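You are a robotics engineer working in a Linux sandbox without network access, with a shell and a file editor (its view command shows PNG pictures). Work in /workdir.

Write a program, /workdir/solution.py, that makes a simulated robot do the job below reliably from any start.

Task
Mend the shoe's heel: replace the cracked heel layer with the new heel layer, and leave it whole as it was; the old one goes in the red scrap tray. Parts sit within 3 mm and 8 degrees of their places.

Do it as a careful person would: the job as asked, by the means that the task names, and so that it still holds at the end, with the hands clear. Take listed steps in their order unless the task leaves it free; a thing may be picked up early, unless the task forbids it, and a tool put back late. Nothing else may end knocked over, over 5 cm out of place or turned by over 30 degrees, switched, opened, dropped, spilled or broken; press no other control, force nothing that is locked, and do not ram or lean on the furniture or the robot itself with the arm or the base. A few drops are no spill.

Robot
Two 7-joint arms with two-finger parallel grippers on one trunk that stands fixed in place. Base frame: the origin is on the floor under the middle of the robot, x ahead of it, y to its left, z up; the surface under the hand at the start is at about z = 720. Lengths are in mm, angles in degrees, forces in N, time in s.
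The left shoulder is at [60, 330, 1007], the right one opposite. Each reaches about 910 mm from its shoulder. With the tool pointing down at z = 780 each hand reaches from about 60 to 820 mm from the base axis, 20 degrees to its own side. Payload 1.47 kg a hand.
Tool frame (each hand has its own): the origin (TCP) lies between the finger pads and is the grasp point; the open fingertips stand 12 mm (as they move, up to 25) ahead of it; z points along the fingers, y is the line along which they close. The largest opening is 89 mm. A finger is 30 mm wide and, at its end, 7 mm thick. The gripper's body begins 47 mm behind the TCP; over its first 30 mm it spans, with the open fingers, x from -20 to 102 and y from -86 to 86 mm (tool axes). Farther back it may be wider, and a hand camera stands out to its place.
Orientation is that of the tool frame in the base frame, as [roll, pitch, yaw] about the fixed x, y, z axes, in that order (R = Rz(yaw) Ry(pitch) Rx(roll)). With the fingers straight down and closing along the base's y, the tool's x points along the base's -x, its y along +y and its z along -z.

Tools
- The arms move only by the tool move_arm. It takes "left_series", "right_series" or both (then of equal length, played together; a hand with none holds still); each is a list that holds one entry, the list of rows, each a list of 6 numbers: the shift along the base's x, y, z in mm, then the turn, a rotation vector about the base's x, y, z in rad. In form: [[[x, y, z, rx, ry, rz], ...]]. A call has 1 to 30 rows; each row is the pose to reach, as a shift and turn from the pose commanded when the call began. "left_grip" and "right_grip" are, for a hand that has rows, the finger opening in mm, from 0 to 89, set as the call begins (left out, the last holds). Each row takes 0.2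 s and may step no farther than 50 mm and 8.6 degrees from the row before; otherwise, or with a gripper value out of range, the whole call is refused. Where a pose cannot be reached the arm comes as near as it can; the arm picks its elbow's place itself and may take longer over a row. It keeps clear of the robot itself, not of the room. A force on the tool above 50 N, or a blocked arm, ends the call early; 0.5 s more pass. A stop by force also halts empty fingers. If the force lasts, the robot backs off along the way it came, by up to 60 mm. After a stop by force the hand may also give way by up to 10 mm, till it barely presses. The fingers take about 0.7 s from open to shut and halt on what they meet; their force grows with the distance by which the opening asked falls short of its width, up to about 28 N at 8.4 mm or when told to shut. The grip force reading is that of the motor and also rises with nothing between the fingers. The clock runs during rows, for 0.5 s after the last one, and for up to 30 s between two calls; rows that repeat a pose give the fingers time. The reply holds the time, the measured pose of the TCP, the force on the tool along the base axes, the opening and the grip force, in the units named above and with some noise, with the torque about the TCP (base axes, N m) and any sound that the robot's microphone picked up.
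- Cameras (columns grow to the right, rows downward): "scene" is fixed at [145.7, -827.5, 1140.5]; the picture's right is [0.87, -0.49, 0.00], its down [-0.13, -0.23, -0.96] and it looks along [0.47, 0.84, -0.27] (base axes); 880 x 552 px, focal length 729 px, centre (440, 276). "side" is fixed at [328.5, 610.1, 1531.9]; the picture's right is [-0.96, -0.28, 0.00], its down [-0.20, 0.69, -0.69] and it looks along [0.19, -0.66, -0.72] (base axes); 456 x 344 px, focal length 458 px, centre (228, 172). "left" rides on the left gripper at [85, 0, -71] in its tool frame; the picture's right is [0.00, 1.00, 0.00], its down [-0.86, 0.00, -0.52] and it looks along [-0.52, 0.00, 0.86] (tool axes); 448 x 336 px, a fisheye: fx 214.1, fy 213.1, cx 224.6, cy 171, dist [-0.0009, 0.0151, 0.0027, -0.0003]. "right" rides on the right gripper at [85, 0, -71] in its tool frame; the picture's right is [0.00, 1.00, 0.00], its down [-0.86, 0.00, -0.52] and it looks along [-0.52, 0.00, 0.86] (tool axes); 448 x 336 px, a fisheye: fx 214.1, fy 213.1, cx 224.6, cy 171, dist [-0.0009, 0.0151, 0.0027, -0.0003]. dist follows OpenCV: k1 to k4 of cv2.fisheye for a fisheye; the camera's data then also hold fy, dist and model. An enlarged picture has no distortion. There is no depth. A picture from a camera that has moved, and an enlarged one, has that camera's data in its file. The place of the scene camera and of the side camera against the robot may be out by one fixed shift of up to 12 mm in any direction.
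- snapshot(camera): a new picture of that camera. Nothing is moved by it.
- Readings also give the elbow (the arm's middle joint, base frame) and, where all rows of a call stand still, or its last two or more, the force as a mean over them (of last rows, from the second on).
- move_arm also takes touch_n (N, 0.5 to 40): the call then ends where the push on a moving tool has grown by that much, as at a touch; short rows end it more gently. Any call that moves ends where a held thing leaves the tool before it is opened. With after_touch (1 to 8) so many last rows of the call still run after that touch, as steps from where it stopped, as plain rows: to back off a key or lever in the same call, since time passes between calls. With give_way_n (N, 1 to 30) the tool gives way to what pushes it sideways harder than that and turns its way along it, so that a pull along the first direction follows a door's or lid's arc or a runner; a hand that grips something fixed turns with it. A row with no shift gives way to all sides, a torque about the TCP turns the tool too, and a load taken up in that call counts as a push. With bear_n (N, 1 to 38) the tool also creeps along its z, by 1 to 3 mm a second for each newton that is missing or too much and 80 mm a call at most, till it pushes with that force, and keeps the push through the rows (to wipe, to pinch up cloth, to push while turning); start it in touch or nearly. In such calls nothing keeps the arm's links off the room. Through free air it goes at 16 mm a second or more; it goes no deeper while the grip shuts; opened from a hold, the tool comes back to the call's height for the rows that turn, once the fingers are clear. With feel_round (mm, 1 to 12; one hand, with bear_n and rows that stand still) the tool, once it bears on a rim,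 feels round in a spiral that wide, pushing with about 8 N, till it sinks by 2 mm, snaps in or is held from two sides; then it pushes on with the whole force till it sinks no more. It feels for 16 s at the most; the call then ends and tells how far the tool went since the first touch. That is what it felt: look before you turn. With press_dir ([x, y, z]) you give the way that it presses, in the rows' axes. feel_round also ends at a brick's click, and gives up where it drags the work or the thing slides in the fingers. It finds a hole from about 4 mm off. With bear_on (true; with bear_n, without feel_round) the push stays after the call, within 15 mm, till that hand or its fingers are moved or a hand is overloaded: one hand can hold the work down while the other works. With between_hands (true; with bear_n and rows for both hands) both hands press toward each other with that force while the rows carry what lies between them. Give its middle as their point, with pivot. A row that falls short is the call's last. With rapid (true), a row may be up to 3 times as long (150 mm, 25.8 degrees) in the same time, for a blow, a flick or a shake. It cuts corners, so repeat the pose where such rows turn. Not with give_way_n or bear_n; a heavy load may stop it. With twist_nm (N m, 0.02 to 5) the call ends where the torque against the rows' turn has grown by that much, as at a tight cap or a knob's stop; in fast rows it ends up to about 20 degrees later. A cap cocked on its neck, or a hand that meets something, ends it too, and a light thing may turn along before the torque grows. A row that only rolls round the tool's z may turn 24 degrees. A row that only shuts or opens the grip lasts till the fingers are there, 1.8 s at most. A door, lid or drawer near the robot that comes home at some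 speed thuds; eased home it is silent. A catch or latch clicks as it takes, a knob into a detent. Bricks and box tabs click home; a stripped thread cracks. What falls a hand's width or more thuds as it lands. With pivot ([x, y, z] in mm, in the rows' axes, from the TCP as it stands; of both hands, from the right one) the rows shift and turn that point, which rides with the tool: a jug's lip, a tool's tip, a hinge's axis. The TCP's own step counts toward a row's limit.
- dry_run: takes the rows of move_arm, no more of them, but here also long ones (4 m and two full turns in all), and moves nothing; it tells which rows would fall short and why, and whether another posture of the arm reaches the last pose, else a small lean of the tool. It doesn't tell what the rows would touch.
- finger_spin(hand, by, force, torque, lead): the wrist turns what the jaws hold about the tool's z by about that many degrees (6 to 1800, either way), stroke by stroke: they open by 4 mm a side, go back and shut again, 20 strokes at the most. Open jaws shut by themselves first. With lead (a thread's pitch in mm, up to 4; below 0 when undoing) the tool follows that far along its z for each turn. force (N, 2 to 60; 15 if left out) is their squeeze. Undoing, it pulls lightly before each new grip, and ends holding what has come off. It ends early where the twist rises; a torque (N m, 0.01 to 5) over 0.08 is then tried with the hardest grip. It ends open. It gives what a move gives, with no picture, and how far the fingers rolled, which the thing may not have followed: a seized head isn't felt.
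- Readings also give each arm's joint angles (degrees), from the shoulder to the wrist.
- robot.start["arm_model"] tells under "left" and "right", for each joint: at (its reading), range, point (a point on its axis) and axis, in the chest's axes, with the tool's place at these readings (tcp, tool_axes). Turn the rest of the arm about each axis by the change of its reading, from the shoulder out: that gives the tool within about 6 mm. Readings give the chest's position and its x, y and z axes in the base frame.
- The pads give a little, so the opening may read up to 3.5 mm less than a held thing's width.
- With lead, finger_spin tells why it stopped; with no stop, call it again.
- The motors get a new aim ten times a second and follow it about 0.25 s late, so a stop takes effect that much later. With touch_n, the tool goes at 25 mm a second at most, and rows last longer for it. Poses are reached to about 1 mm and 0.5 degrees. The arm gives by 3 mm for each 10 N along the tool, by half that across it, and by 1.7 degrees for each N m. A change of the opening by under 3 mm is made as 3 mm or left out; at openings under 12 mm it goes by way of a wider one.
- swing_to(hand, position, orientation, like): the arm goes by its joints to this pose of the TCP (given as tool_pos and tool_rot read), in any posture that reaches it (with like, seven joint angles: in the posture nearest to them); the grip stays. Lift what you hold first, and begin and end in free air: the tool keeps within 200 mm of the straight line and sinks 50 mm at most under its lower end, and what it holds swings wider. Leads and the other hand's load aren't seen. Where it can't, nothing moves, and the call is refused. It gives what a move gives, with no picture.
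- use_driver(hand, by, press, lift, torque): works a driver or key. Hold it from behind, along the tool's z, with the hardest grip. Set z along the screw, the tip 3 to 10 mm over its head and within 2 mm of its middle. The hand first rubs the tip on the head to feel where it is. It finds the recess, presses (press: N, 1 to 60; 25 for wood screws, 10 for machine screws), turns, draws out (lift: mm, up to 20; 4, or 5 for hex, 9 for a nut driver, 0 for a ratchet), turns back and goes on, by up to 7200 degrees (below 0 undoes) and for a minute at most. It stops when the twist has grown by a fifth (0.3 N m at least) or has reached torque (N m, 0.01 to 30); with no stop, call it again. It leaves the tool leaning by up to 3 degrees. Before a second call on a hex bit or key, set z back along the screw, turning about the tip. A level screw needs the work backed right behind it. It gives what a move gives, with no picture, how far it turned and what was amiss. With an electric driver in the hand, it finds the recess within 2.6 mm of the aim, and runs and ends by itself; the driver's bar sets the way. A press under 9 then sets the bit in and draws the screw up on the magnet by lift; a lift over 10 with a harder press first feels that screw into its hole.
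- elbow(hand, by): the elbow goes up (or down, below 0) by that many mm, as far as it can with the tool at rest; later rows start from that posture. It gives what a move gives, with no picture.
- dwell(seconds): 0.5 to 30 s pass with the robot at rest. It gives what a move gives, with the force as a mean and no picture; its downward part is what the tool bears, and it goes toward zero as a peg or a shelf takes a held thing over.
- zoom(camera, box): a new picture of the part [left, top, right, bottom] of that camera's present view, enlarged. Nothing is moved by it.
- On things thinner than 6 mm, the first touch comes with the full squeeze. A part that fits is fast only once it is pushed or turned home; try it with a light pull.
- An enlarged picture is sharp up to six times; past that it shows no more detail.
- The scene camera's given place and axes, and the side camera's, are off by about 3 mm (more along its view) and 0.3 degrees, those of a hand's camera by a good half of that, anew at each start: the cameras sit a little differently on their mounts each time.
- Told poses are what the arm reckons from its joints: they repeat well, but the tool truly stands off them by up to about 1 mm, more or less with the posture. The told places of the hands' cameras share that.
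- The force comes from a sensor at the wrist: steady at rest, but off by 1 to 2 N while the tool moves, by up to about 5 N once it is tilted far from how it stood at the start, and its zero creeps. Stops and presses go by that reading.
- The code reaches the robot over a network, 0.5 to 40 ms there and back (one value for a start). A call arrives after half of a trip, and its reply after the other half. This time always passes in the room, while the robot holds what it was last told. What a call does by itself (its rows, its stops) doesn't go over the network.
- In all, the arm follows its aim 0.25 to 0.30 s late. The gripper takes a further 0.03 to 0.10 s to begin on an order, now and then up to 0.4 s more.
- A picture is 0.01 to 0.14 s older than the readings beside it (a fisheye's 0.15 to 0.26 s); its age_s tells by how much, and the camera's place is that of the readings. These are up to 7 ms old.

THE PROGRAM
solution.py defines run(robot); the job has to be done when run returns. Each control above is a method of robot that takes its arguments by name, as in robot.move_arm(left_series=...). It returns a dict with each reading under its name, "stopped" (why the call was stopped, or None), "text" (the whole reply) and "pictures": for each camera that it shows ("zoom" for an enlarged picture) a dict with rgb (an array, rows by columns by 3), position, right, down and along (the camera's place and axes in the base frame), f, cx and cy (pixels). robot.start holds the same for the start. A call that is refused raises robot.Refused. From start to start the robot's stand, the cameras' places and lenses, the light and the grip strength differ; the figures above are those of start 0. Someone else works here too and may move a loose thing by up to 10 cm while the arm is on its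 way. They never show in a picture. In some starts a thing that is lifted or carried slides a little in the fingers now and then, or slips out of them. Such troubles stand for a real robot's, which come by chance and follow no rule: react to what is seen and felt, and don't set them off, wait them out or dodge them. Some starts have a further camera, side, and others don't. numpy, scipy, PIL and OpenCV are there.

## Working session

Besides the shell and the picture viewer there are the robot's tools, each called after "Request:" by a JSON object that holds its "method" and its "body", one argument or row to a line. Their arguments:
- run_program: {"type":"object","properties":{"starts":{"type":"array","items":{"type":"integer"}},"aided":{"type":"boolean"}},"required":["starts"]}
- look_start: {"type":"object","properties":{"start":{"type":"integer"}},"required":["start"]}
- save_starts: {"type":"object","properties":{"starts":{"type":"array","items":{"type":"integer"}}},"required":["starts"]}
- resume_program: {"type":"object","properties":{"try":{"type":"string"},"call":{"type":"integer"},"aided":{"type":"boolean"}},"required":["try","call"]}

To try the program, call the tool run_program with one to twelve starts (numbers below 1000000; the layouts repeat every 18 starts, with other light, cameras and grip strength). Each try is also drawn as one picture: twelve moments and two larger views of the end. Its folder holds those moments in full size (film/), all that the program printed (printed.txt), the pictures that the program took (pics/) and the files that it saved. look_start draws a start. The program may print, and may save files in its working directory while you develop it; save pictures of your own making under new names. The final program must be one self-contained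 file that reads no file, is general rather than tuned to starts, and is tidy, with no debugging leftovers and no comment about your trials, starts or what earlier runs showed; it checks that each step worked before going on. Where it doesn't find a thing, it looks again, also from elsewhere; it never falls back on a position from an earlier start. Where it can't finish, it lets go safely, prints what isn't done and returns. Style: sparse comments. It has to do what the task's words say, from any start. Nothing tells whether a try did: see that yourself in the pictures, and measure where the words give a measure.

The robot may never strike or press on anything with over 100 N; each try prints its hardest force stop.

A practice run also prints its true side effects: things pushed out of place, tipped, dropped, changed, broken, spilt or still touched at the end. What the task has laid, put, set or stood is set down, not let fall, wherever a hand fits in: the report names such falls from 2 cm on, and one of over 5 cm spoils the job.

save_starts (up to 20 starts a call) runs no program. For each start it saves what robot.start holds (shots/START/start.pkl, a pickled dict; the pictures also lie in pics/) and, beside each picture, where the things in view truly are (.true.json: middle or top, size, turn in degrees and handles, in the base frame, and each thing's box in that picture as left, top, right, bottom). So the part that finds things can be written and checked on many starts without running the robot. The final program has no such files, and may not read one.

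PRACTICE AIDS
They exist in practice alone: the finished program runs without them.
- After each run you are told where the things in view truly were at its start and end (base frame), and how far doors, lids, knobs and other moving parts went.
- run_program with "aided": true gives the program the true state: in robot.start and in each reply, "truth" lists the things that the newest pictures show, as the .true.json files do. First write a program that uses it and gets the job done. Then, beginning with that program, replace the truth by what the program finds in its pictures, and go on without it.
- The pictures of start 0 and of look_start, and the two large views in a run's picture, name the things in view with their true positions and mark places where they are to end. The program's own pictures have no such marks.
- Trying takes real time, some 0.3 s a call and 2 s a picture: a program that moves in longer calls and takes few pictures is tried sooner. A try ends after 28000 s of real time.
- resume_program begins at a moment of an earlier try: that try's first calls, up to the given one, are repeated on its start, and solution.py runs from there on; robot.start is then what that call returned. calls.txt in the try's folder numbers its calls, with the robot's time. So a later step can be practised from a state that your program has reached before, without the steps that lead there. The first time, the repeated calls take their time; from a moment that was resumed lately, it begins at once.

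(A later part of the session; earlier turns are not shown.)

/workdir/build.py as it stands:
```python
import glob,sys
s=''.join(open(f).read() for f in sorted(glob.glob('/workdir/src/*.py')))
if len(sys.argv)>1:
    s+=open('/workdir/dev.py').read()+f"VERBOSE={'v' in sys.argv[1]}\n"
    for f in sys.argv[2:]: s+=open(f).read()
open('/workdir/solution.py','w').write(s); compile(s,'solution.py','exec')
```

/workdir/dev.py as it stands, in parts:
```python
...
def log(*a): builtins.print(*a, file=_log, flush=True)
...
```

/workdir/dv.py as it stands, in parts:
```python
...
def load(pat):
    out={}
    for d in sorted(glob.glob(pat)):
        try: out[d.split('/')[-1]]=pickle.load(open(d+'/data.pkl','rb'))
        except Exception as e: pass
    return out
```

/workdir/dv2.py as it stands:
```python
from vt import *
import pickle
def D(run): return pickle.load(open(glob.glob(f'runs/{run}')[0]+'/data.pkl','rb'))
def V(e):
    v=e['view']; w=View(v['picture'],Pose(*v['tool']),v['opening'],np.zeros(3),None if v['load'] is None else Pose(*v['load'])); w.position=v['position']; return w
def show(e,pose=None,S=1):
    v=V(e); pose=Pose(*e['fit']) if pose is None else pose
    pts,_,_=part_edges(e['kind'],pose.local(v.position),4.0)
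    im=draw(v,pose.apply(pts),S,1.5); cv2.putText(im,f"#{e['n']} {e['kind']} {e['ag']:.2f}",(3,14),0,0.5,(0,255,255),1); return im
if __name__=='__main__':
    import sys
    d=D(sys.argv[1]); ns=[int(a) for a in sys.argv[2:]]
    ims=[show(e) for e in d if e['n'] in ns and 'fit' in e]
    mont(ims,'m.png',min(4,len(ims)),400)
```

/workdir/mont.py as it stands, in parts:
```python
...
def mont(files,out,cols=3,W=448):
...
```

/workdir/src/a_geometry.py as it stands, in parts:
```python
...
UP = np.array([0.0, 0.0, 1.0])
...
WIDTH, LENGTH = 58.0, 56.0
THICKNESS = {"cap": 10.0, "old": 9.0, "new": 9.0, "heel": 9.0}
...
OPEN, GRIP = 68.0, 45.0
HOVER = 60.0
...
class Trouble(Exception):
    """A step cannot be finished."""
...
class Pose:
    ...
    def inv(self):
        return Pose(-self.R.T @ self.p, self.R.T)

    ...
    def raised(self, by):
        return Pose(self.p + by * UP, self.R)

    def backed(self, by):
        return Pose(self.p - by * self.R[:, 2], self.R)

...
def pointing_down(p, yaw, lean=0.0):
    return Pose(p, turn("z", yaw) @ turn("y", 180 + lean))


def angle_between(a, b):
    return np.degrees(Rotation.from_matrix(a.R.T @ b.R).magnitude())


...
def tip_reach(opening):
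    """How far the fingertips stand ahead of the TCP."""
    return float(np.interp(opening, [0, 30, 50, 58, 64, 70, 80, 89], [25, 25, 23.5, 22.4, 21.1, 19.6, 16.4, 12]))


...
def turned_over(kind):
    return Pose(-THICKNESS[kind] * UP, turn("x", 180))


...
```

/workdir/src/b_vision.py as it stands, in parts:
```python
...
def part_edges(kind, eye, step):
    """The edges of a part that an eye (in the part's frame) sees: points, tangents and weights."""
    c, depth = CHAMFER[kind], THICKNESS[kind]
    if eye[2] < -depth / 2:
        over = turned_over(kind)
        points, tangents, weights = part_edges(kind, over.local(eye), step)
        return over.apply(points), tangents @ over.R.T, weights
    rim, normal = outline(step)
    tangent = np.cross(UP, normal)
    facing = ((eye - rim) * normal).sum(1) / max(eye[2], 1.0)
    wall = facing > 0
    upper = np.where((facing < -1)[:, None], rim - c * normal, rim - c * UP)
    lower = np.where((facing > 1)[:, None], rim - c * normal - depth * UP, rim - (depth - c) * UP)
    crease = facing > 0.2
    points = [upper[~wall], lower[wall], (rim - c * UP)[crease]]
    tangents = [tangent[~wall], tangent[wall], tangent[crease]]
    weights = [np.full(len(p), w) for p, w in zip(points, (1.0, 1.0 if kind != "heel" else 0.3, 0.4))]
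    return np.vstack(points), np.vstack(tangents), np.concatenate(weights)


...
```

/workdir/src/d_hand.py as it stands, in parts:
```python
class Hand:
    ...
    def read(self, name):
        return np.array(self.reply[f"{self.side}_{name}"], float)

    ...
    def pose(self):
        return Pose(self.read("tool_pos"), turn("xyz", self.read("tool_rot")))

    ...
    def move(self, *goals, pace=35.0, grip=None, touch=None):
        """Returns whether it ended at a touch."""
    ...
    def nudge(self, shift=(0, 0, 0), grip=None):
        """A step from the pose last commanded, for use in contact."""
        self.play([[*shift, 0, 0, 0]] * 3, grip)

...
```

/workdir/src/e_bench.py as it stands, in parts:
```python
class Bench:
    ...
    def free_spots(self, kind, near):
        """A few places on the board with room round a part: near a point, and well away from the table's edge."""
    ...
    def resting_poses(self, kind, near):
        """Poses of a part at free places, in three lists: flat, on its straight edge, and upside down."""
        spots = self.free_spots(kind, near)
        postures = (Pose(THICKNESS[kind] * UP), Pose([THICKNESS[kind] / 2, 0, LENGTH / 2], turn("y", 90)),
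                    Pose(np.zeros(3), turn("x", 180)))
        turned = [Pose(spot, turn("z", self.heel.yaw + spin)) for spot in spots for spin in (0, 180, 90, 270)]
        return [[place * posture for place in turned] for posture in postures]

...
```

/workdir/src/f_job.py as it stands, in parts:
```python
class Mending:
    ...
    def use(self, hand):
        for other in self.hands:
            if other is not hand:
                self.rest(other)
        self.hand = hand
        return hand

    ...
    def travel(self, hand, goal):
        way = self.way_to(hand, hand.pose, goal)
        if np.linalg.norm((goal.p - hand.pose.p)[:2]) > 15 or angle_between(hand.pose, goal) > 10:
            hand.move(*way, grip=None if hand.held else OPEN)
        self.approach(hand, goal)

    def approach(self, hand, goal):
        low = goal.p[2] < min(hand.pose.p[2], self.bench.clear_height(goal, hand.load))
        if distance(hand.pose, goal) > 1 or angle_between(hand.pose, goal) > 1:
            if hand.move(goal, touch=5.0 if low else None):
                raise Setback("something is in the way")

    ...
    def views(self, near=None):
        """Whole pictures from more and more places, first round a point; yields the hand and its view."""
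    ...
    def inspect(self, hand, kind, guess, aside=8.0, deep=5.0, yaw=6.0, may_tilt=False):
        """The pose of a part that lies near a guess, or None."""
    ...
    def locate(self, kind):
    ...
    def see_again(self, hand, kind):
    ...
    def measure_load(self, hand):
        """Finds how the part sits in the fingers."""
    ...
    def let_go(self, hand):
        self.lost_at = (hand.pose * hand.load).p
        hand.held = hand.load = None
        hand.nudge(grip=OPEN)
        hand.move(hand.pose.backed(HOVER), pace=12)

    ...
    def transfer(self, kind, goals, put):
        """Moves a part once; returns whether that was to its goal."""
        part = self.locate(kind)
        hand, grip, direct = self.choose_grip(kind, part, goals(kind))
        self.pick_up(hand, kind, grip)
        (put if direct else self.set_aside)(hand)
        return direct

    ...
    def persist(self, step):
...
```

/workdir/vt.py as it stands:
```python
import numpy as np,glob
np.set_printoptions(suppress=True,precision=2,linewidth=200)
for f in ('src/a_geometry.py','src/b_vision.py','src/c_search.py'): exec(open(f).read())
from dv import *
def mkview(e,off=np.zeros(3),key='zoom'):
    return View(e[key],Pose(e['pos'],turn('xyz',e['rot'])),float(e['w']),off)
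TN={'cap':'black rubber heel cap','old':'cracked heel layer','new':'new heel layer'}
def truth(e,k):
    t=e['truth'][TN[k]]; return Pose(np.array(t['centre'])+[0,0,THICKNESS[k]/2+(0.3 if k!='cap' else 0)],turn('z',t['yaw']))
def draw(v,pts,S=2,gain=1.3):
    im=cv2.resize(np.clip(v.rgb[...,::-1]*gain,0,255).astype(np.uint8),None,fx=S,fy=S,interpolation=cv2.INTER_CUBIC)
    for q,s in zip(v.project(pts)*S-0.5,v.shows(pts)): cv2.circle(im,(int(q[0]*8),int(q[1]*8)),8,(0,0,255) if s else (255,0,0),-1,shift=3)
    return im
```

Request:
{"method": "run_program", "body": {
  "starts": [0],
  "aided": true
}}

```text
start 0: the program ran to its end; ended at 146 s after 103 calls; force stops 0; side effects: none; picture: runs/017_start0/film.png
truly, at the start (base frame, mm): new heel layer middle [490.0, 201.0, 741.0], turned -82.0 degrees; black rubber heel cap middle [510.0, 68.0, 864.0], turned -90.0 degrees; cracked heel layer middle [510.0, 68.0, 854.0], turned -90.0 degrees; heel scrap top [460.0, -240.0, 734.0], turned -90.0 degrees; brown shoe on its stand middle [510.0, -20.0, 797.0], turned -90.0 degrees; red scrap tray middle [460.0, -240.0, 744.0], turned -90.0 degrees; green work board middle [460.0, 0.0, 728.0], turned -90.0 degrees
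truly, at the end (base frame, mm): new heel layer middle [490.0, 201.0, 741.0], turned -82.0 degrees; black rubber heel cap middle [414.0, 138.0, 735.0], turned -91.0 degrees; cracked heel layer middle [462.0, -241.0, 738.0], turned -75.0 degrees; heel scrap top [460.0, -240.0, 734.0], turned -90.0 degrees; red scrap tray middle [460.0, -240.0, 744.0], turned -90.0 degrees; cream brush cup middle [660.0, -370.0, 768.0], turned -90.0 degrees; brown shoe on its stand middle [510.0, -19.0, 797.0], turned -90.0 degrees
Stopped: test. Not done: fit the new layer; press the cap home.
```

```bash
cd /workdir && tail -12 runs/017_start0/log.txt | cut -c1-600; grep -h -B1 "pop" runs/01[3-7]*/log.txt | grep -c pop
```

```text
  bear 1.5 0.2/0.0 0.1/0.0 -0.3/0.7 -0.3/2.7 -0.3/3.8 -> [510.8  63.  879.2] [-0.2 -0.3 -0.3]
scrap #65 t89.9 right
set_down #68 t93.8 right [ 462.  -242.   743.7]
  fit old #70 ag 0.93 [ 461.9 -242.3  803.7] yaw -74.8 tilt 0.5 ERR [-0.1 -0.3 -0.3] 0.2 truetilt 0 gap [1.5 0.9 4.4 5.3] 0.2s
   #72 t103.7 r [ 463.3 -245.7  759.3] F [ 0.  -0.3 -0.1] w 58.1 27.7 [] stopped in row 7 (right hand): the force on the tool changed by as much as 
let_go #72 t103.7 right
  fit old #75 ag 0.91 [ 461.9 -241.6  742.5] yaw -75.1 tilt 0.0 ERR [-0.1 -0.6 -0.5] -0.1 truetilt 0 gap [2.1 0.3 4.2 5.2] 0.1s
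  fit heel #82 ag 0.67 [511.   67.5 850.5] yaw -89.9 tilt 0.0 ERR [ 1.  -0.1  0.5] 0.1 truetilt 0 gap [6.3 5.5 2.3 0.6] 0.2s
  bear 1.5 1.0/0.0 1.4/-0.1 -1.6/0.0 -4.7/0.2 -9.4/0.3 -11.8/0.4 -14.9/0.3 -17.2/1.0 -20.3/2.0 -20.9/3.2 -20.3/4.7 -21.6/5.7 -22.2/6.7 -> [511.   62.  863.6] [-0.7  4.6 -9.9]
{'name': 'brown shoe on its stand', 'centre': [510.0, -20.0, 798.0], 'size': [267.0, 132.0, 134.0], 'yaw': -90.0, 'tilt': 1, 'foot_top_z': [728.0, 869.0]}
PRINT Stopped: test. Not done: fit the new layer; press the cap home.
END 103 145.8
22
```

```bash
cd /workdir && python3 - <<'EOF'
from dv2 import *
a=[e for e in D('017_start0') if e['kind']=='heel']+[e for r in ('016_start1','016_start2','016_start14') for e in D(r) if e['kind']=='heel']
mont([show(e) for e in a],'m.png',4,400)
EOF
```

```text
(no output)
```

View /workdir/m.png

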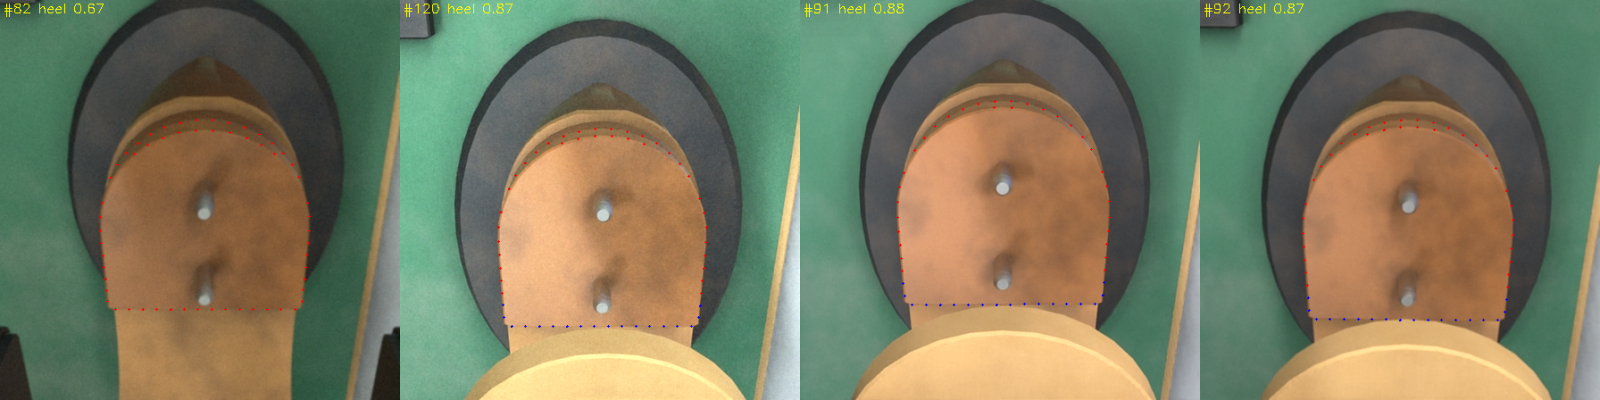

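```bash
cd /workdir && python3 - <<'EOF'
p='/workdir/src/b_vision.py'; s=open(p).read()
old=s[s.index("    weights = [np.full(len(p), w) for p, w in zip"):s.index("    return np.vstack(points), np.vstack(tangents), np.concatenate(weights)")]
new='''    faint = 0.3 if kind == "heel" else 1.0
    weight = np.where(normal[:, 0] > 0.9, faint, 1.0)
    weights = [weight[~wall], faint * weight[wall], 0.4 * weight[crease]]
'''
s=s.replace(old,new); open(p,'w').write(s)
EOF
cat > x_flip.py <<'EOF'
def _flip(self):
    b = self.bench
    for kind in ('cap', 'new'):
        b.loose[kind] = b.loose[kind] * turned_over(kind)
        self.persist(lambda: self.transfer(kind, lambda k: b.resting_poses(k, b.loose[k].p)[0], self.set_aside))
        for hand, v in islice(self.views(b.loose[kind].p), 2):
            self.inspect(hand, kind, b.loose[kind])
    raise Trouble('test')
Mending.scrap_old = _flip
EOF
python3 build.py q x_flip.py
```

```text
(no output)
```

Request:
{"method": "run_program", "body": {
  "starts": [0],
  "aided": true
}}

```text
start 0: the program ran to its end; ended at 200 s after 139 calls; force stops 0; side effects: none; picture: runs/018_start0/film.png
truly, at the start (base frame, mm): new heel layer middle [490.0, 201.0, 741.0], turned -82.0 degrees; black rubber heel cap middle [510.0, 68.0, 864.0], turned -90.0 degrees; cracked heel layer middle [510.0, 68.0, 854.0], turned -90.0 degrees; heel scrap top [460.0, -240.0, 734.0], turned -90.0 degrees; brown shoe on its stand middle [510.0, -20.0, 797.0], turned -90.0 degrees; red scrap tray middle [460.0, -240.0, 744.0], turned -90.0 degrees; green work board middle [460.0, 0.0, 728.0], turned -90.0 degrees
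truly, at the end (base frame, mm): new heel layer middle [525.0, 247.0, 735.0], turned -90.0 degrees; black rubber heel cap middle [415.0, 133.0, 735.0], turned 180.0 degrees; cracked heel layer middle [510.0, 68.0, 854.0], turned -90.0 degrees; heel scrap top [460.0, -240.0, 734.0], turned -90.0 degrees; red scrap tray middle [460.0, -240.0, 744.0], turned -90.0 degrees; cream brush cup middle [660.0, -370.0, 768.0], turned -90.0 degrees; brown shoe on its stand middle [510.0, -20.0, 797.0], turned -90.0 degrees
Setback: it slipped out of the fingers.
Setback: it slipped out of the fingers.
Stopped: test. Not done: put the cracked layer in the scrap tray; fit the new layer; press the cap home.
```

```bash
cd /workdir && tail -n +24 runs/018_start0/log.txt | cut -c1-200
```

```text
  fit cap #43 ag 0.89 [415.4 135.2 740.8] yaw -90.0 tilt 0.0 ERR [ 1.4 -0.8  0.8] -0.0 truetilt 0 gap [0.5 2.  5.8 6.5] 0.2s
choose_grip #43 t61.9 cap [415.4 135.2 730.7] 
pick_up #45 t61.9 left cap [  4.9  -0.  -29.1]
  fit cap #48 ag 0.85 [415.6 136.6 731.2] yaw -141.2 tilt 180.0 ERR [ 1.6  0.6 -8.8] -51.2 truetilt 0 gap [0.4 2.3 5.9 6.5] 0.2s
  fit cap #48 ag 0.84 [415.6 136.6 731.2] yaw -135.4 tilt 179.9 ERR [ 1.6  0.6 -8.8] -45.4 truetilt 0 gap [0.4 2.3 5.9 6.5] 0.2s
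  fit cap #48 ag 0.85 [415.6 136.6 731.2] yaw -137.9 tilt 179.9 ERR [ 1.6  0.6 -8.8] -47.9 truetilt 0 gap [0.4 2.3 5.9 6.5] 0.4s
  fit cap #51 ag 0.82 [415.7 136.4 730.9] yaw -21.4 tilt 180.0 ERR [ 1.7  0.4 -9.1] 68.6 truetilt 0 gap [0.6 2.8 6.2 6.7] 0.2s
  fit cap #51 ag 0.83 [415.6 136.6 731. ] yaw -25.3 tilt 179.7 ERR [ 1.6  0.6 -9. ] 64.7 truetilt 0 gap [0.6 2.8 6.2 6.7] 0.1s
  fit cap #51 ag 0.83 [415.7 136.6 731. ] yaw -22.0 tilt 179.8 ERR [ 1.7  0.6 -9. ] 68.0 truetilt 0 gap [0.6 2.8 6.2 6.7] 0.5s
   #54 t82.4 l [416.5 156.1 799.9] F [ 0.6 -0.2  0.3] w 44.4 0.0 [] stopped in row 7 (left hand): the held thing left the tool; the commanded p
PRINT Setback: it slipped out of the fingers.
recover #54 t82.4
search #55 t84.2 cap  
  fit cap #59 ag 0.90 [411.7 149.  741.3] yaw -89.0 tilt 0.0 ERR [ 0.7 -1.   1.3] 0.0 truetilt 0 gap [0.7 1.8 5.7 6.4] 0.2s
choose_grip #59 t86.8 cap [411.7 149.  740.7] 
   dry left hand would fall short: row 20, 21, 22, 23 (row 20: joint 2, 7 at its end (1 is at the shoulder); short by 1.0 mm and 55.0 degrees; another postur
pick_up #62 t86.8 left cap [14.   0.  14.6]
  fit cap #65 ag 0.90 [411.8 149.4 740.9] yaw -89.0 tilt 0.0 ERR [ 0.8 -0.6  0.9] -0.0 truetilt 0 gap [0.3 2.3 6.  6.6] 0.2s
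  fit cap #68 ag 0.88 [411.5 149.2 740.7] yaw -89.0 tilt 0.0 ERR [ 0.5 -0.8  0.7] 0.0 truetilt 0 gap [0.5 2.6 6.1 6.7] 0.2s
set_aside #71 t106.5 left
   dry left hand would fall short: row 14, 15, 16, 17 (row 14: joint 2, 7 at its end (1 is at the shoulder); short by 1.0 mm and 56.0 degrees; another postur
set_down #75 t111.0 left [415.  135.  740.7]
  fit cap #77 ag 0.93 [414.5 136.5 800.3] yaw -179.4 tilt 0.7 ERR [0.5 1.5 0.3] 0.6 truetilt 0 gap [0.7 2.8 6.2 6.6] 0.2s
   #79 t120.9 l [401.6 132.1 755.8] F [0.  0.3 0.1] w 55.9 27.8 [] stopped in row 7 (left hand): the force on the tool changed by as much as w
let_go #79 t120.9 left
  fit cap #82 ag 0.90 [415.4 134.1 741. ] yaw 179.7 tilt 0.0 ERR [0.4 1.1 1. ] -0.3 truetilt 0 gap [0.3 2.2 5.9 6.5] 0.2s
  fit cap #86 ag 0.90 [415.6 131.8 741.3] yaw 179.6 tilt 0.0 ERR [ 0.6 -1.2  1.3] -0.4 truetilt 0 gap [0.5 1.9 5.7 6.4] 0.1s
  fit cap #90 ag 0.87 [415.4 130.2 730.8] yaw 179.8 tilt 0.0 ERR [ 0.4 -2.8 -9.2] -0.2 truetilt 0 gap [0.7 1.8 5.7 6.4] 0.1s
choose_grip #90 t130.6 new [490.4 200.1 737.9] 
pick_up #92 t130.6 left new [  4.9  -0.  -29.1]
  fit new #95 ag 0.93 [491.1 201.8 738.2] yaw 132.4 tilt 180.0 ERR [ 1.1  0.8 -7.8] -145.6 truetilt 0 gap [5.7 4.2 0.2 1.9] 0.2s
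  fit new #98 ag 0.84 [490.9 201.9 738.2] yaw 111.9 tilt 180.0 ERR [ 0.9  0.9 -7.8] -166.1 truetilt 0 gap [5.3 4.2 1.1 1.4] 0.2s
  fit new #98 ag 0.89 [491.  201.3 738. ] yaw 118.9 tilt 179.5 ERR [ 1.   0.3 -8. ] -159.1 truetilt 0 gap [5.3 4.2 1.1 1.4] 0.1s
  fit new #98 ag 0.89 [491.  201.3 738. ] yaw 116.1 tilt 179.5 ERR [ 1.   0.3 -8. ] -161.9 truetilt 0 gap [5.3 4.2 1.1 1.4] 0.5s
set_aside #101 t150.2 left
   dry left hand would fall short: row 20, 21, 22, 23 (row 20: joint 7 at its end (1 is at the shoulder); short by 1.0 mm and 30.0 degrees; another posture o
   #104 t153.4 l [477.9 229.  913.8] F [ 0.4  0.1 -0.2] w 45.6 0.1 ['heard: thud'] stopped in row 13 (left hand): the held thing left the tool; the commanded 
PRINT Setback: it slipped out of the fingers.
recover #104 t153.4
search #105 t155.0 new  
  fit new #109 ag 0.77 [521.4 258.3 739.9] yaw -54.4 tilt 0.0 ERR [ 1.4 -0.7 -0.1] 0.6 truetilt 180 gap [5.8 4.2 0.5 2.3] 0.2s
  fit new #109 ag 0.82 [522.  258.2 738.1] yaw -54.4 tilt 1.5 ERR [ 2.  -0.8 -1.9] 0.6 truetilt 180 gap [5.8 4.2 0.5 2.3] 0.1s
  fit new #109 ag 0.82 [521.9 258.2 738.2] yaw -54.4 tilt 1.5 ERR [ 1.9 -0.8 -1.8] 0.6 truetilt 180 gap [5.8 4.2 0.5 2.3] 0.4s
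choose_grip #109 t157.0 new [521.4 258.3 739.7] 
pick_up #111 t157.0 left new [ 4.   0.  15.6]
  fit new #114 ag 0.92 [521.8 258.6 739.8] yaw -54.5 tilt 0.0 ERR [ 1.8 -0.4 -0.2] 0.5 truetilt 180 gap [5.7 4.3 0.4 1.7] 0.1s
  fit new #117 ag 0.86 [521.7 258.3 739.3] yaw -54.5 tilt 0.0 ERR [ 1.7 -0.7 -0.7] 0.5 truetilt 180 gap [5.4 4.5 1.6 1.2] 0.2s
set_aside #120 t177.1 left
set_down #123 t179.8 left [527.  247.  739.7]
  fit new #125 ag 0.92 [527.4 248.4 799.8] yaw -89.8 tilt 0.7 ERR [ 0.4  0.4 -0.2] 0.2 truetilt 180 gap [5.7 4.4 0.7 1.3] 0.2s
   #127 t189.8 l [526.7 242.3 755.3] F [0.2 0.5 0.3] w 58.1 27.5 [] stopped in row 7 (left hand): the force on the tool changed by as much as w
let_go #127 t189.8 left
  fit new #130 ag 0.92 [526.5 247.2 739.8] yaw -89.8 tilt 0.0 ERR [ 1.5  0.2 -0.2] 0.2 truetilt 180 gap [5.9 4.3 0.4 2.2] 0.1s
  fit new #134 ag 0.81 [526.6 246.9 739.2] yaw -89.6 tilt 0.0 ERR [ 1.6 -0.1 -0.8] 0.4 truetilt 180 gap [5.7 4.1 0.4 2.2] 0.2s
  fit new #138 ag 0.93 [526.8 246.3 739.2] yaw -89.8 tilt 0.0 ERR [ 1.8 -0.7 -0.8] 0.2 truetilt 180 gap [5.8 4.1 0.4 2.3] 0.1s
PRINT Stopped: test. Not done: put the cracked layer in the scrap tray; fit the new layer; press the cap home.
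END 139 200.1
```

```bash
cd /workdir && python3 - <<'EOF'
from dv2 import *
d=D('018_start0')
ims=[]
for e in d:
    if e['n'] in (6,51,59,95,98,109,114,130):
        im=np.clip(e['view']['picture']['rgb'][...,::-1]*1.3,0,255).astype(np.uint8).copy()
        cv2.putText(im,f"#{e['n']} {e['kind']}",(3,14),0,0.5,(0,255,255),1); ims.append(im)
mont(ims,'m.png',4,400)
EOF
grep -n "" runs/018_start0/calls.txt | sed -n '50,56p;98,106p' | cut -c1-200
```

```text
50:50 77.1 s move_arm
51:51 77.2 s zoom
52:52 79.2 s move_arm
53:53 80.8 s move_arm
54:54 82.4 s move_arm
55:55 84.2 s move_arm
56:56 84.2 s dry_run
98:98 144.2 s zoom
99:99 146.2 s move_arm
100:100 147.6 s move_arm
101:101 150.2 s move_arm
102:102 150.3 s dry_run
103:103 150.3 s dry_run
104:104 153.4 s move_arm
105:105 155.0 s move_arm
106:106 155.0 s dry_run
```

View /workdir/m.png

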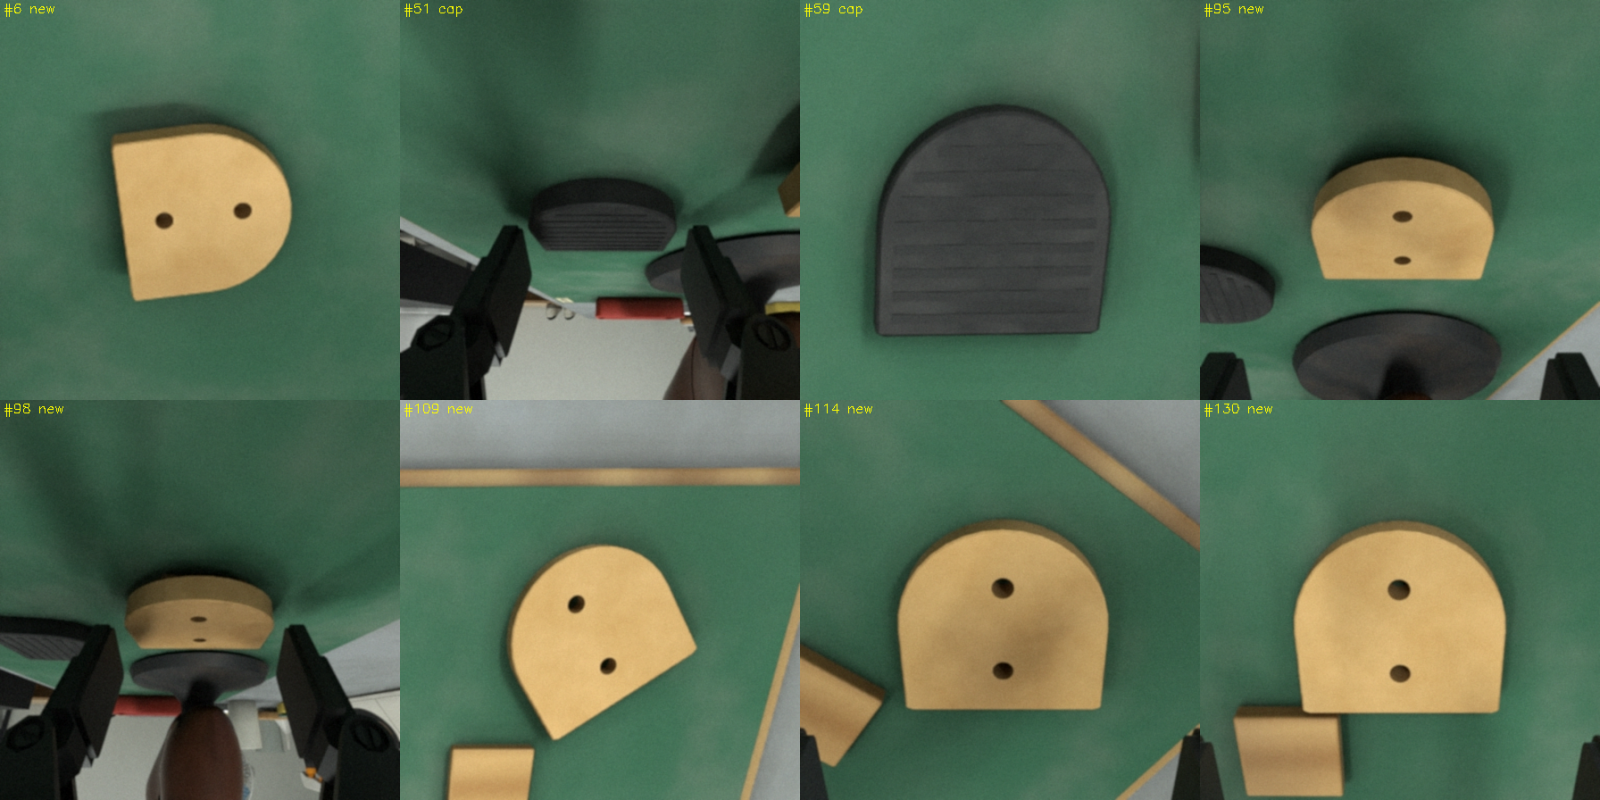

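```bash
cd /workdir && cat > x_tip.py <<'EOF'
def _tip(self):
    b = self.bench; hand = self.use(self.hands[0])
    spot = b.free_spots('cap', b.heel.p + [-110, 200, 0])[0]; log('spot', spot, b.floor)
    self.travel(hand, pointing_down(spot + 100 * UP, -90))
    for w in (58,):
        hand.nudge(grip=w)
        for lean in (0, 10, 18, 32, 46, -10, -18, -32):
            t = pointing_down(spot, -90, lean)
            low = 22.4 * np.cos(np.radians(lean)) + 15 * abs(np.sin(np.radians(lean)))
            hand.move(t.raised(low + 25)); hand.move(t.raised(low + 5))
            hit = hand.move(t.raised(low - 10), pace=1.0, touch=2.0)
            log('TIP', w, hand.opening, lean, hit, 'tcp above floor', round(hand.pose.p[2] - b.floor, 2), 'model', round(low, 2), hand.force, hand.read('wrist_torque'))
            hand.move(t.raised(low + 25))
    raise Trouble('test')
Mending.remove_cap = _tip
EOF
python3 build.py q x_tip.py
```

```text
(no output)
```

Request:
{"method": "run_program", "body": {
  "starts": [0],
  "aided": true
}}

```text
start 0: the program ran to its end; ended at 88 s after 55 calls; force stops 0; side effects: none; picture: runs/019_start0/film.png
truly, at the start (base frame, mm): new heel layer middle [490.0, 201.0, 741.0], turned -82.0 degrees; black rubber heel cap middle [510.0, 68.0, 864.0], turned -90.0 degrees; cracked heel layer middle [510.0, 68.0, 854.0], turned -90.0 degrees; heel scrap top [460.0, -240.0, 734.0], turned -90.0 degrees; brown shoe on its stand middle [510.0, -20.0, 797.0], turned -90.0 degrees; red scrap tray middle [460.0, -240.0, 744.0], turned -90.0 degrees; green work board middle [460.0, 0.0, 728.0], turned -90.0 degrees
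truly, at the end (base frame, mm): new heel layer middle [490.0, 201.0, 741.0], turned -82.0 degrees; black rubber heel cap middle [510.0, 68.0, 864.0], turned -90.0 degrees; cracked heel layer middle [510.0, 68.0, 854.0], turned -90.0 degrees; heel scrap top [460.0, -240.0, 734.0], turned -90.0 degrees; red scrap tray middle [460.0, -240.0, 744.0], turned -90.0 degrees; cream brush cup middle [660.0, -370.0, 768.0], turned -90.0 degrees; brown shoe on its stand middle [510.0, -20.0, 797.0], turned -90.0 degrees
Stopped: test. Not done: take the cap off; put the cracked layer in the scrap tray; fit the new layer; press the cap home.
```

```bash
cd /workdir && grep "TIP\|spot\|touch z" runs/019_start0/log.txt | cut -c1-200
```

```text
  touch z 869.7
spot [407.  249.  730.7] 730.7
TIP 58 58.1 0 True tcp above floor 21.5 model 22.4 [0.3 0.2 0.1] [-0.   0.1  0. ]
TIP 58 58.1 10 True tcp above floor 23.8 model 24.66 [-0.6  0.1  1.1] [-0.1 -0.  -0. ]
TIP 58 58.1 18 True tcp above floor 25.1 model 25.94 [0.5 0.4 0.7] [-0.1  0.1  0. ]
TIP 58 58.1 32 True tcp above floor 26.0 model 26.95 [0.5 0.9 0.6] [-0.2  0.1  0. ]
TIP 58 58.1 46 True tcp above floor 25.5 model 26.35 [0.5 1.3 0.7] [-0.2  0.1  0.1]
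TIP 58 58.1 -10 True tcp above floor 24.0 model 24.66 [0.2 0.  0.1] [0. 0. 0.]
TIP 58 58.1 -18 True tcp above floor 25.2 model 25.94 [0.6 0.  0.3] [ 0.   0.1 -0. ]
TIP 58 58.1 -32 True tcp above floor 26.1 model 26.95 [ 0.5 -0.3  0.6] [ 0.1  0.1 -0. ]
```

```bash
cd /workdir && cat > x_lean.py <<'EOF'
def _lean(self):
    b = self.bench; hand = self.use(self.hands[0]); kind = 'cap'
    for lean, x, short in ((18, 4, 2.2), (18, 12, 2.2), (32, 12, 2.2), (32, 12, 0.0), (32, 4, 0.0), (46, 12, 0.0), (-32, 12, 0.0)):
        try:
            part = self.locate(kind)
            corner = Pose([-15 * np.sign(lean), 0, tip_reach(WIDTH)])
            grip = pointing_down([x, 0, short - THICKNESS[kind]], 0, lean) * corner.inv()
            self.travel(hand, (part * grip).backed(HOVER)); part = self.see_again(hand, kind)
            tool = part * grip
            self.approach(hand, tool.backed(22)); hit = hand.move(tool, pace=3, touch=3.0)
            hand.nudge(); hand.nudge(grip=GRIP)
            log('LEAN', lean, x, short, hit, 'dz', round(hand.pose.p[2] - tool.p[2], 2), 'w', hand.opening, hand.read('grip_force'), hand.force)
            hand.held, hand.load = kind, hand.pose.inv() * part; l0 = hand.load; p0 = hand.pose
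            for k in range(3):
                hand.move(p0.raised(15 + 5 * k), pace=8)
                ok = self.measure_load(hand)
                log('LEAN   lifted', ok, 'turn', round(angle_between(l0, hand.load), 1), 'shift', hand.load.p - l0.p, hand.opening)
            hand.move(p0.raised(1), pace=3, touch=3.0)
            self.let_go(hand)
        except Setback as why:
            log('LEAN   ', why); self.lost_at = hand.pose.p; b.loose.pop(kind, None); hand.move(hand.pose.backed(40), grip=OPEN)
    raise Trouble('test')
Mending.scrap_old = _lean
Mending.remove_cap = lambda self: self.transfer("cap", lambda kind: self.bench.resting_poses(kind, self.bench.heel.p + [-110, 60, 0])[0], self.set_aside)
EOF
python3 build.py q x_lean.py
```

```text
(no output)
```

Request:
{"method": "run_program", "body": {
  "starts": [0],
  "aided": true
}}

```text
start 0: the program ran to its end; ended at 182 s after 120 calls; force stops 0; side effects: none; picture: runs/020_start0/film.png
truly, at the start (base frame, mm): new heel layer middle [490.0, 201.0, 741.0], turned -82.0 degrees; black rubber heel cap middle [510.0, 68.0, 864.0], turned -90.0 degrees; cracked heel layer middle [510.0, 68.0, 854.0], turned -90.0 degrees; heel scrap top [460.0, -240.0, 734.0], turned -90.0 degrees; brown shoe on its stand middle [510.0, -20.0, 797.0], turned -90.0 degrees; red scrap tray middle [460.0, -240.0, 744.0], turned -90.0 degrees; green work board middle [460.0, 0.0, 728.0], turned -90.0 degrees
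truly, at the end (base frame, mm): new heel layer middle [490.0, 201.0, 741.0], turned -82.0 degrees; black rubber heel cap middle [414.0, 137.0, 735.0], turned -90.0 degrees; cracked heel layer middle [511.0, 68.0, 854.0], turned -89.0 degrees; heel scrap top [460.0, -240.0, 734.0], turned -90.0 degrees; red scrap tray middle [460.0, -240.0, 744.0], turned -90.0 degrees; cream brush cup middle [660.0, -370.0, 768.0], turned -90.0 degrees; brown shoe on its stand middle [510.0, -20.0, 797.0], turned -90.0 degrees
Stopped: test. Not done: put the cracked layer in the scrap tray; fit the new layer; press the cap home.
```

```bash
cd /workdir && grep "LEAN\|touch z" runs/020_start0/log.txt | cut -c1-200
```

```text
  touch z 869.8
LEAN 18 4 2.2 False dz -0.04 w 55.9 27.6 [0.2 0.  1.5]
LEAN   lifted True turn 0.3 shift [-0.7  0.2  0.8] 55.9
LEAN   lifted True turn 0.3 shift [-0.4  0.3  0.4] 55.9
LEAN   lifted True turn 0.5 shift [-0.9 -0.1  0.9] 55.9
LEAN 18 12 2.2 False dz 0.76 w 55.9 27.8 [ 0.4 -0.2  1.2]
LEAN   lifted True turn 1.5 shift [-0.4  0.4  1.2] 55.9
LEAN   lifted True turn 2.3 shift [-0.5  0.4  1.6] 55.9
LEAN   lifted True turn 2.1 shift [-0.6  0.6  1.8] 55.9
LEAN    something is in the way
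LEAN    something is in the way
LEAN    something is in the way
LEAN    something is in the way
LEAN -32 12 0.0 False dz 0.25 w 55.9 27.8 [0.1 0.1 1.6]
LEAN   lifted True turn 0.9 shift [-0.5  0.   0.2] 55.9
LEAN   lifted True turn 0.7 shift [-0.4  0.3  0. ] 55.9
LEAN   lifted True turn 0.7 shift [-0.8  0.3  0.3] 55.9
```

```bash
cd /workdir && grep -A30 "turn 2.1" runs/020_start0/log.txt | cut -c1-220; grep -n "#5[0-4]" runs/018_start0/log.txt | cut -c1-200
```

```text
LEAN   lifted True turn 2.1 shift [-0.6  0.6  1.8] 55.9
let_go #72 t103.9 left
   #76 t113.9 l [414.4  93.5 826.8] F [-0.6  1.2  0.7] w 67.9 0.1 [] stopped in row 3 (left hand): the force on the tool changed by as much as w
LEAN    something is in the way
search #77 t115.3 cap  
  fit cap #82 ag 0.89 [414.6 136.4 741.4] yaw -90.0 tilt 0.0 ERR [ 0.6 -0.6  1.4] -0.0 truetilt 0 gap [0.5 2.  5.8 6.5] 0.2s
   #84 t126.0 l [414.9  92.7 827. ] F [0.6 1.1 0.2] w 67.9 0.1 [] stopped in row 3 (left hand): the force on the tool changed by as much as w
LEAN    something is in the way
search #85 t127.4 cap  
  fit cap #89 ag 0.90 [414.6 136.3 742. ] yaw -90.0 tilt 0.0 ERR [ 0.6 -0.7  2. ] 0.0 truetilt 0 gap [0.5 1.9 5.7 6.4] 0.2s
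   #91 t136.9 l [414.5 101.1 826.2] F [0.5 0.9 0.3] w 67.9 0.0 [] stopped in row 4 (left hand): the force on the tool changed by as much as w
LEAN    something is in the way
search #92 t138.2 cap  
  fit cap #96 ag 0.88 [414.7 136.3 742.2] yaw -90.0 tilt 0.0 ERR [ 0.7 -0.7  2.2] 0.0 truetilt 0 gap [0.6 1.9 5.7 6.4] 0.2s
   #98 t148.1 l [414.9  75.3 834.3] F [0.3 2.  0.5] w 67.9 0.1 [] stopped in row 4 (left hand): the force on the tool changed by as much as w
LEAN    something is in the way
search #99 t149.4 cap  
  fit cap #103 ag 0.88 [414.5 136.3 741.5] yaw -90.0 tilt 0.0 ERR [ 0.5 -0.7  1.5] -0.0 truetilt 0 gap [0.8 1.7 5.6 6.4] 0.2s
  fit cap #106 ag 0.85 [415.1 138.2 741.4] yaw -89.9 tilt 0.0 ERR [1.1 1.2 1.4] 0.1 truetilt 0 gap [0.4 2.5 6.1 6.7] 0.2s
  fit cap #106 ag 0.84 [415.1 138.1 741.4] yaw -89.9 tilt 0.1 ERR [1.1 1.1 1.4] 0.1 truetilt 0 gap [0.4 2.5 6.1 6.7] 0.1s
  fit cap #106 ag 0.84 [415.1 138.1 741.3] yaw -89.9 tilt 0.1 ERR [1.1 1.1 1.3] 0.1 truetilt 0 gap [0.4 2.5 6.1 6.7] 0.3s
LEAN -32 12 0.0 False dz 0.25 w 55.9 27.8 [0.1 0.1 1.6]
  fit cap #112 ag 0.82 [415.2 137.6 755.3] yaw -89.2 tilt 0.5 ERR [1.2 0.6 1.3] 0.8 truetilt 0 gap [0.3 2.3 5.9 6.5] 0.2s
LEAN   lifted True turn 0.9 shift [-0.5  0.   0.2] 55.9
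  fit cap #114 ag 0.83 [415.5 137.4 761.2] yaw -89.4 tilt 0.5 ERR [1.5 0.4 1.2] 0.6 truetilt 0 gap [0.6 2.7 6.1 6.7] 0.2s
LEAN   lifted True turn 0.7 shift [-0.4  0.3  0. ] 55.9
  fit cap #116 ag 0.80 [415.2 138.5 765.7] yaw -89.4 tilt 0.3 ERR [1.2 0.5 0.7] 0.6 truetilt 0 gap [0.7 2.9 6.2 6.7] 0.2s
LEAN   lifted True turn 0.7 shift [-0.8  0.3  0.3] 55.9
let_go #117 t175.4 left
PRINT Stopped: test. Not done: put the cracked layer in the scrap tray; fit the new layer; press the cap home.
END 120 181.7
30:  fit cap #51 ag 0.82 [415.7 136.4 730.9] yaw -21.4 tilt 180.0 ERR [ 1.7  0.4 -9.1] 68.6 truetilt 0 gap [0.6 2.8 6.2 6.7] 0.2s
31:  fit cap #51 ag 0.83 [415.6 136.6 731. ] yaw -25.3 tilt 179.7 ERR [ 1.6  0.6 -9. ] 64.7 truetilt 0 gap [0.6 2.8 6.2 6.7] 0.1s
32:  fit cap #51 ag 0.83 [415.7 136.6 731. ] yaw -22.0 tilt 179.8 ERR [ 1.7  0.6 -9. ] 68.0 truetilt 0 gap [0.6 2.8 6.2 6.7] 0.5s
33:   #54 t82.4 l [416.5 156.1 799.9] F [ 0.6 -0.2  0.3] w 44.4 0.0 [] stopped in row 7 (left hand): the held thing left the tool; the commanded p
35:recover #54 t82.4
```

View /workdir/runs/020_start0/film.png

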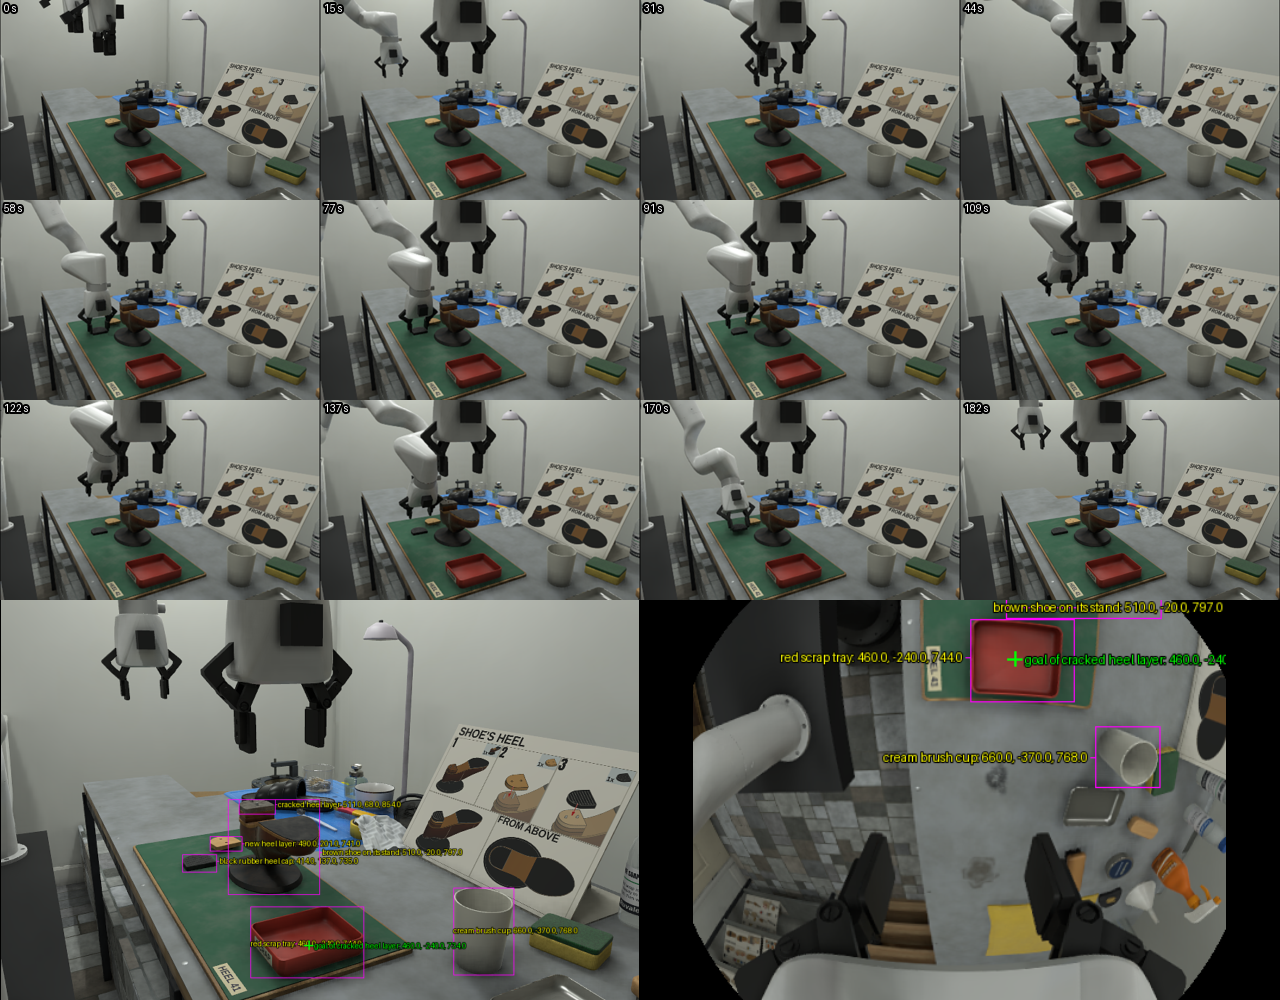

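```bash
cd /workdir && sed -i 's/\[-110, 60, 0\]/[-110, 200, 0]/; s/for lean, x, short in .*/for lean, x, short in ((32, 12, 2.2), (32, 12, 0.0), (32, 4, 0.0), (46, 12, 0.0), (46, 6, 0.0), (-32, 4, 0.0), (-32, 12, 2.2), (-32, 4, 2.2), (-18, 4, 2.2), (0, 4, 4.5)):/' x_lean.py && python3 build.py q x_lean.py
```

```text
(no output)
```

Request:
{"method": "run_program", "body": {
  "starts": [0],
  "aided": true
}}

```text
start 0: the program ran to its end; ended at 242 s after 160 calls; force stops 0; side effects: none; picture: runs/021_start0/film.png
truly, at the start (base frame, mm): new heel layer middle [490.0, 201.0, 741.0], turned -82.0 degrees; black rubber heel cap middle [510.0, 68.0, 864.0], turned -90.0 degrees; cracked heel layer middle [510.0, 68.0, 854.0], turned -90.0 degrees; heel scrap top [460.0, -240.0, 734.0], turned -90.0 degrees; brown shoe on its stand middle [510.0, -20.0, 797.0], turned -90.0 degrees; red scrap tray middle [460.0, -240.0, 744.0], turned -90.0 degrees; green work board middle [460.0, 0.0, 728.0], turned -90.0 degrees
truly, at the end (base frame, mm): new heel layer middle [490.0, 201.0, 741.0], turned -82.0 degrees; black rubber heel cap middle [414.0, 137.0, 735.0], turned -89.0 degrees; cracked heel layer middle [510.0, 68.0, 854.0], turned -88.0 degrees; heel scrap top [460.0, -240.0, 734.0], turned -90.0 degrees; red scrap tray middle [460.0, -240.0, 744.0], turned -90.0 degrees; cream brush cup middle [660.0, -370.0, 768.0], turned -90.0 degrees; brown shoe on its stand middle [510.0, -20.0, 797.0], turned -90.0 degrees
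Stopped: test. Not done: put the cracked layer in the scrap tray; fit the new layer; press the cap home.
```

```bash
cd /workdir && grep "LEAN\|touch z" runs/021_start0/log.txt | cut -c1-200
```

```text
  touch z 869.7
LEAN    something is in the way
LEAN    something is in the way
LEAN    something is in the way
LEAN    something is in the way
LEAN    something is in the way
LEAN -32 4 0.0 False dz 0.85 w 55.9 28.2 [ 0.2 -0.5  0.8]
LEAN   lifted True turn 0.2 shift [-0.6 -0.   0.5] 55.9
LEAN   lifted True turn 0.7 shift [-0.9 -0.4  0.5] 55.9
LEAN   lifted True turn 0.8 shift [-0.8 -0.1  0.9] 55.9
LEAN -32 12 2.2 False dz 0.85 w 55.9 28.1 [-0.6  0.   2. ]
LEAN   lifted True turn 1.3 shift [-0.2 -0.1  0.2] 55.9
LEAN   lifted True turn 1.2 shift [-0.5  0.1  0.1] 55.9
LEAN   lifted True turn 1.3 shift [-0.4 -0.2  0. ] 55.9
LEAN -32 4 2.2 False dz 0.35 w 55.9 27.5 [0.4 0.  0.8]
LEAN   lifted True turn 0.3 shift [-0.9  0.1  0.8] 55.9
LEAN   lifted True turn 0.4 shift [-0.6  0.2  0.5] 55.9
LEAN   lifted True turn 0.5 shift [-0.7  0.1  0.4] 55.9
LEAN -18 4 2.2 False dz 0.36 w 55.9 27.5 [ 0.9 -0.1  1.1]
LEAN   lifted True turn 0.5 shift [-0.4  0.   0.1] 55.9
LEAN   lifted True turn 0.5 shift [-0.6  0.1  0.4] 55.9
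LEAN   lifted True turn 0.3 shift [-0.5 -0.1  0.5] 55.9
LEAN 0 4 4.5 False dz 0.8 w 55.9 27.2 [-0.3  0.   1.8]
LEAN   lifted True turn 0.4 shift [ 0.3 -0.2  0.4] 55.9
LEAN   lifted True turn 0.5 shift [-0.  -0.1  0.1] 55.9
LEAN   lifted True turn 0.4 shift [ 0.3 -0.1  0.4] 55.9
```

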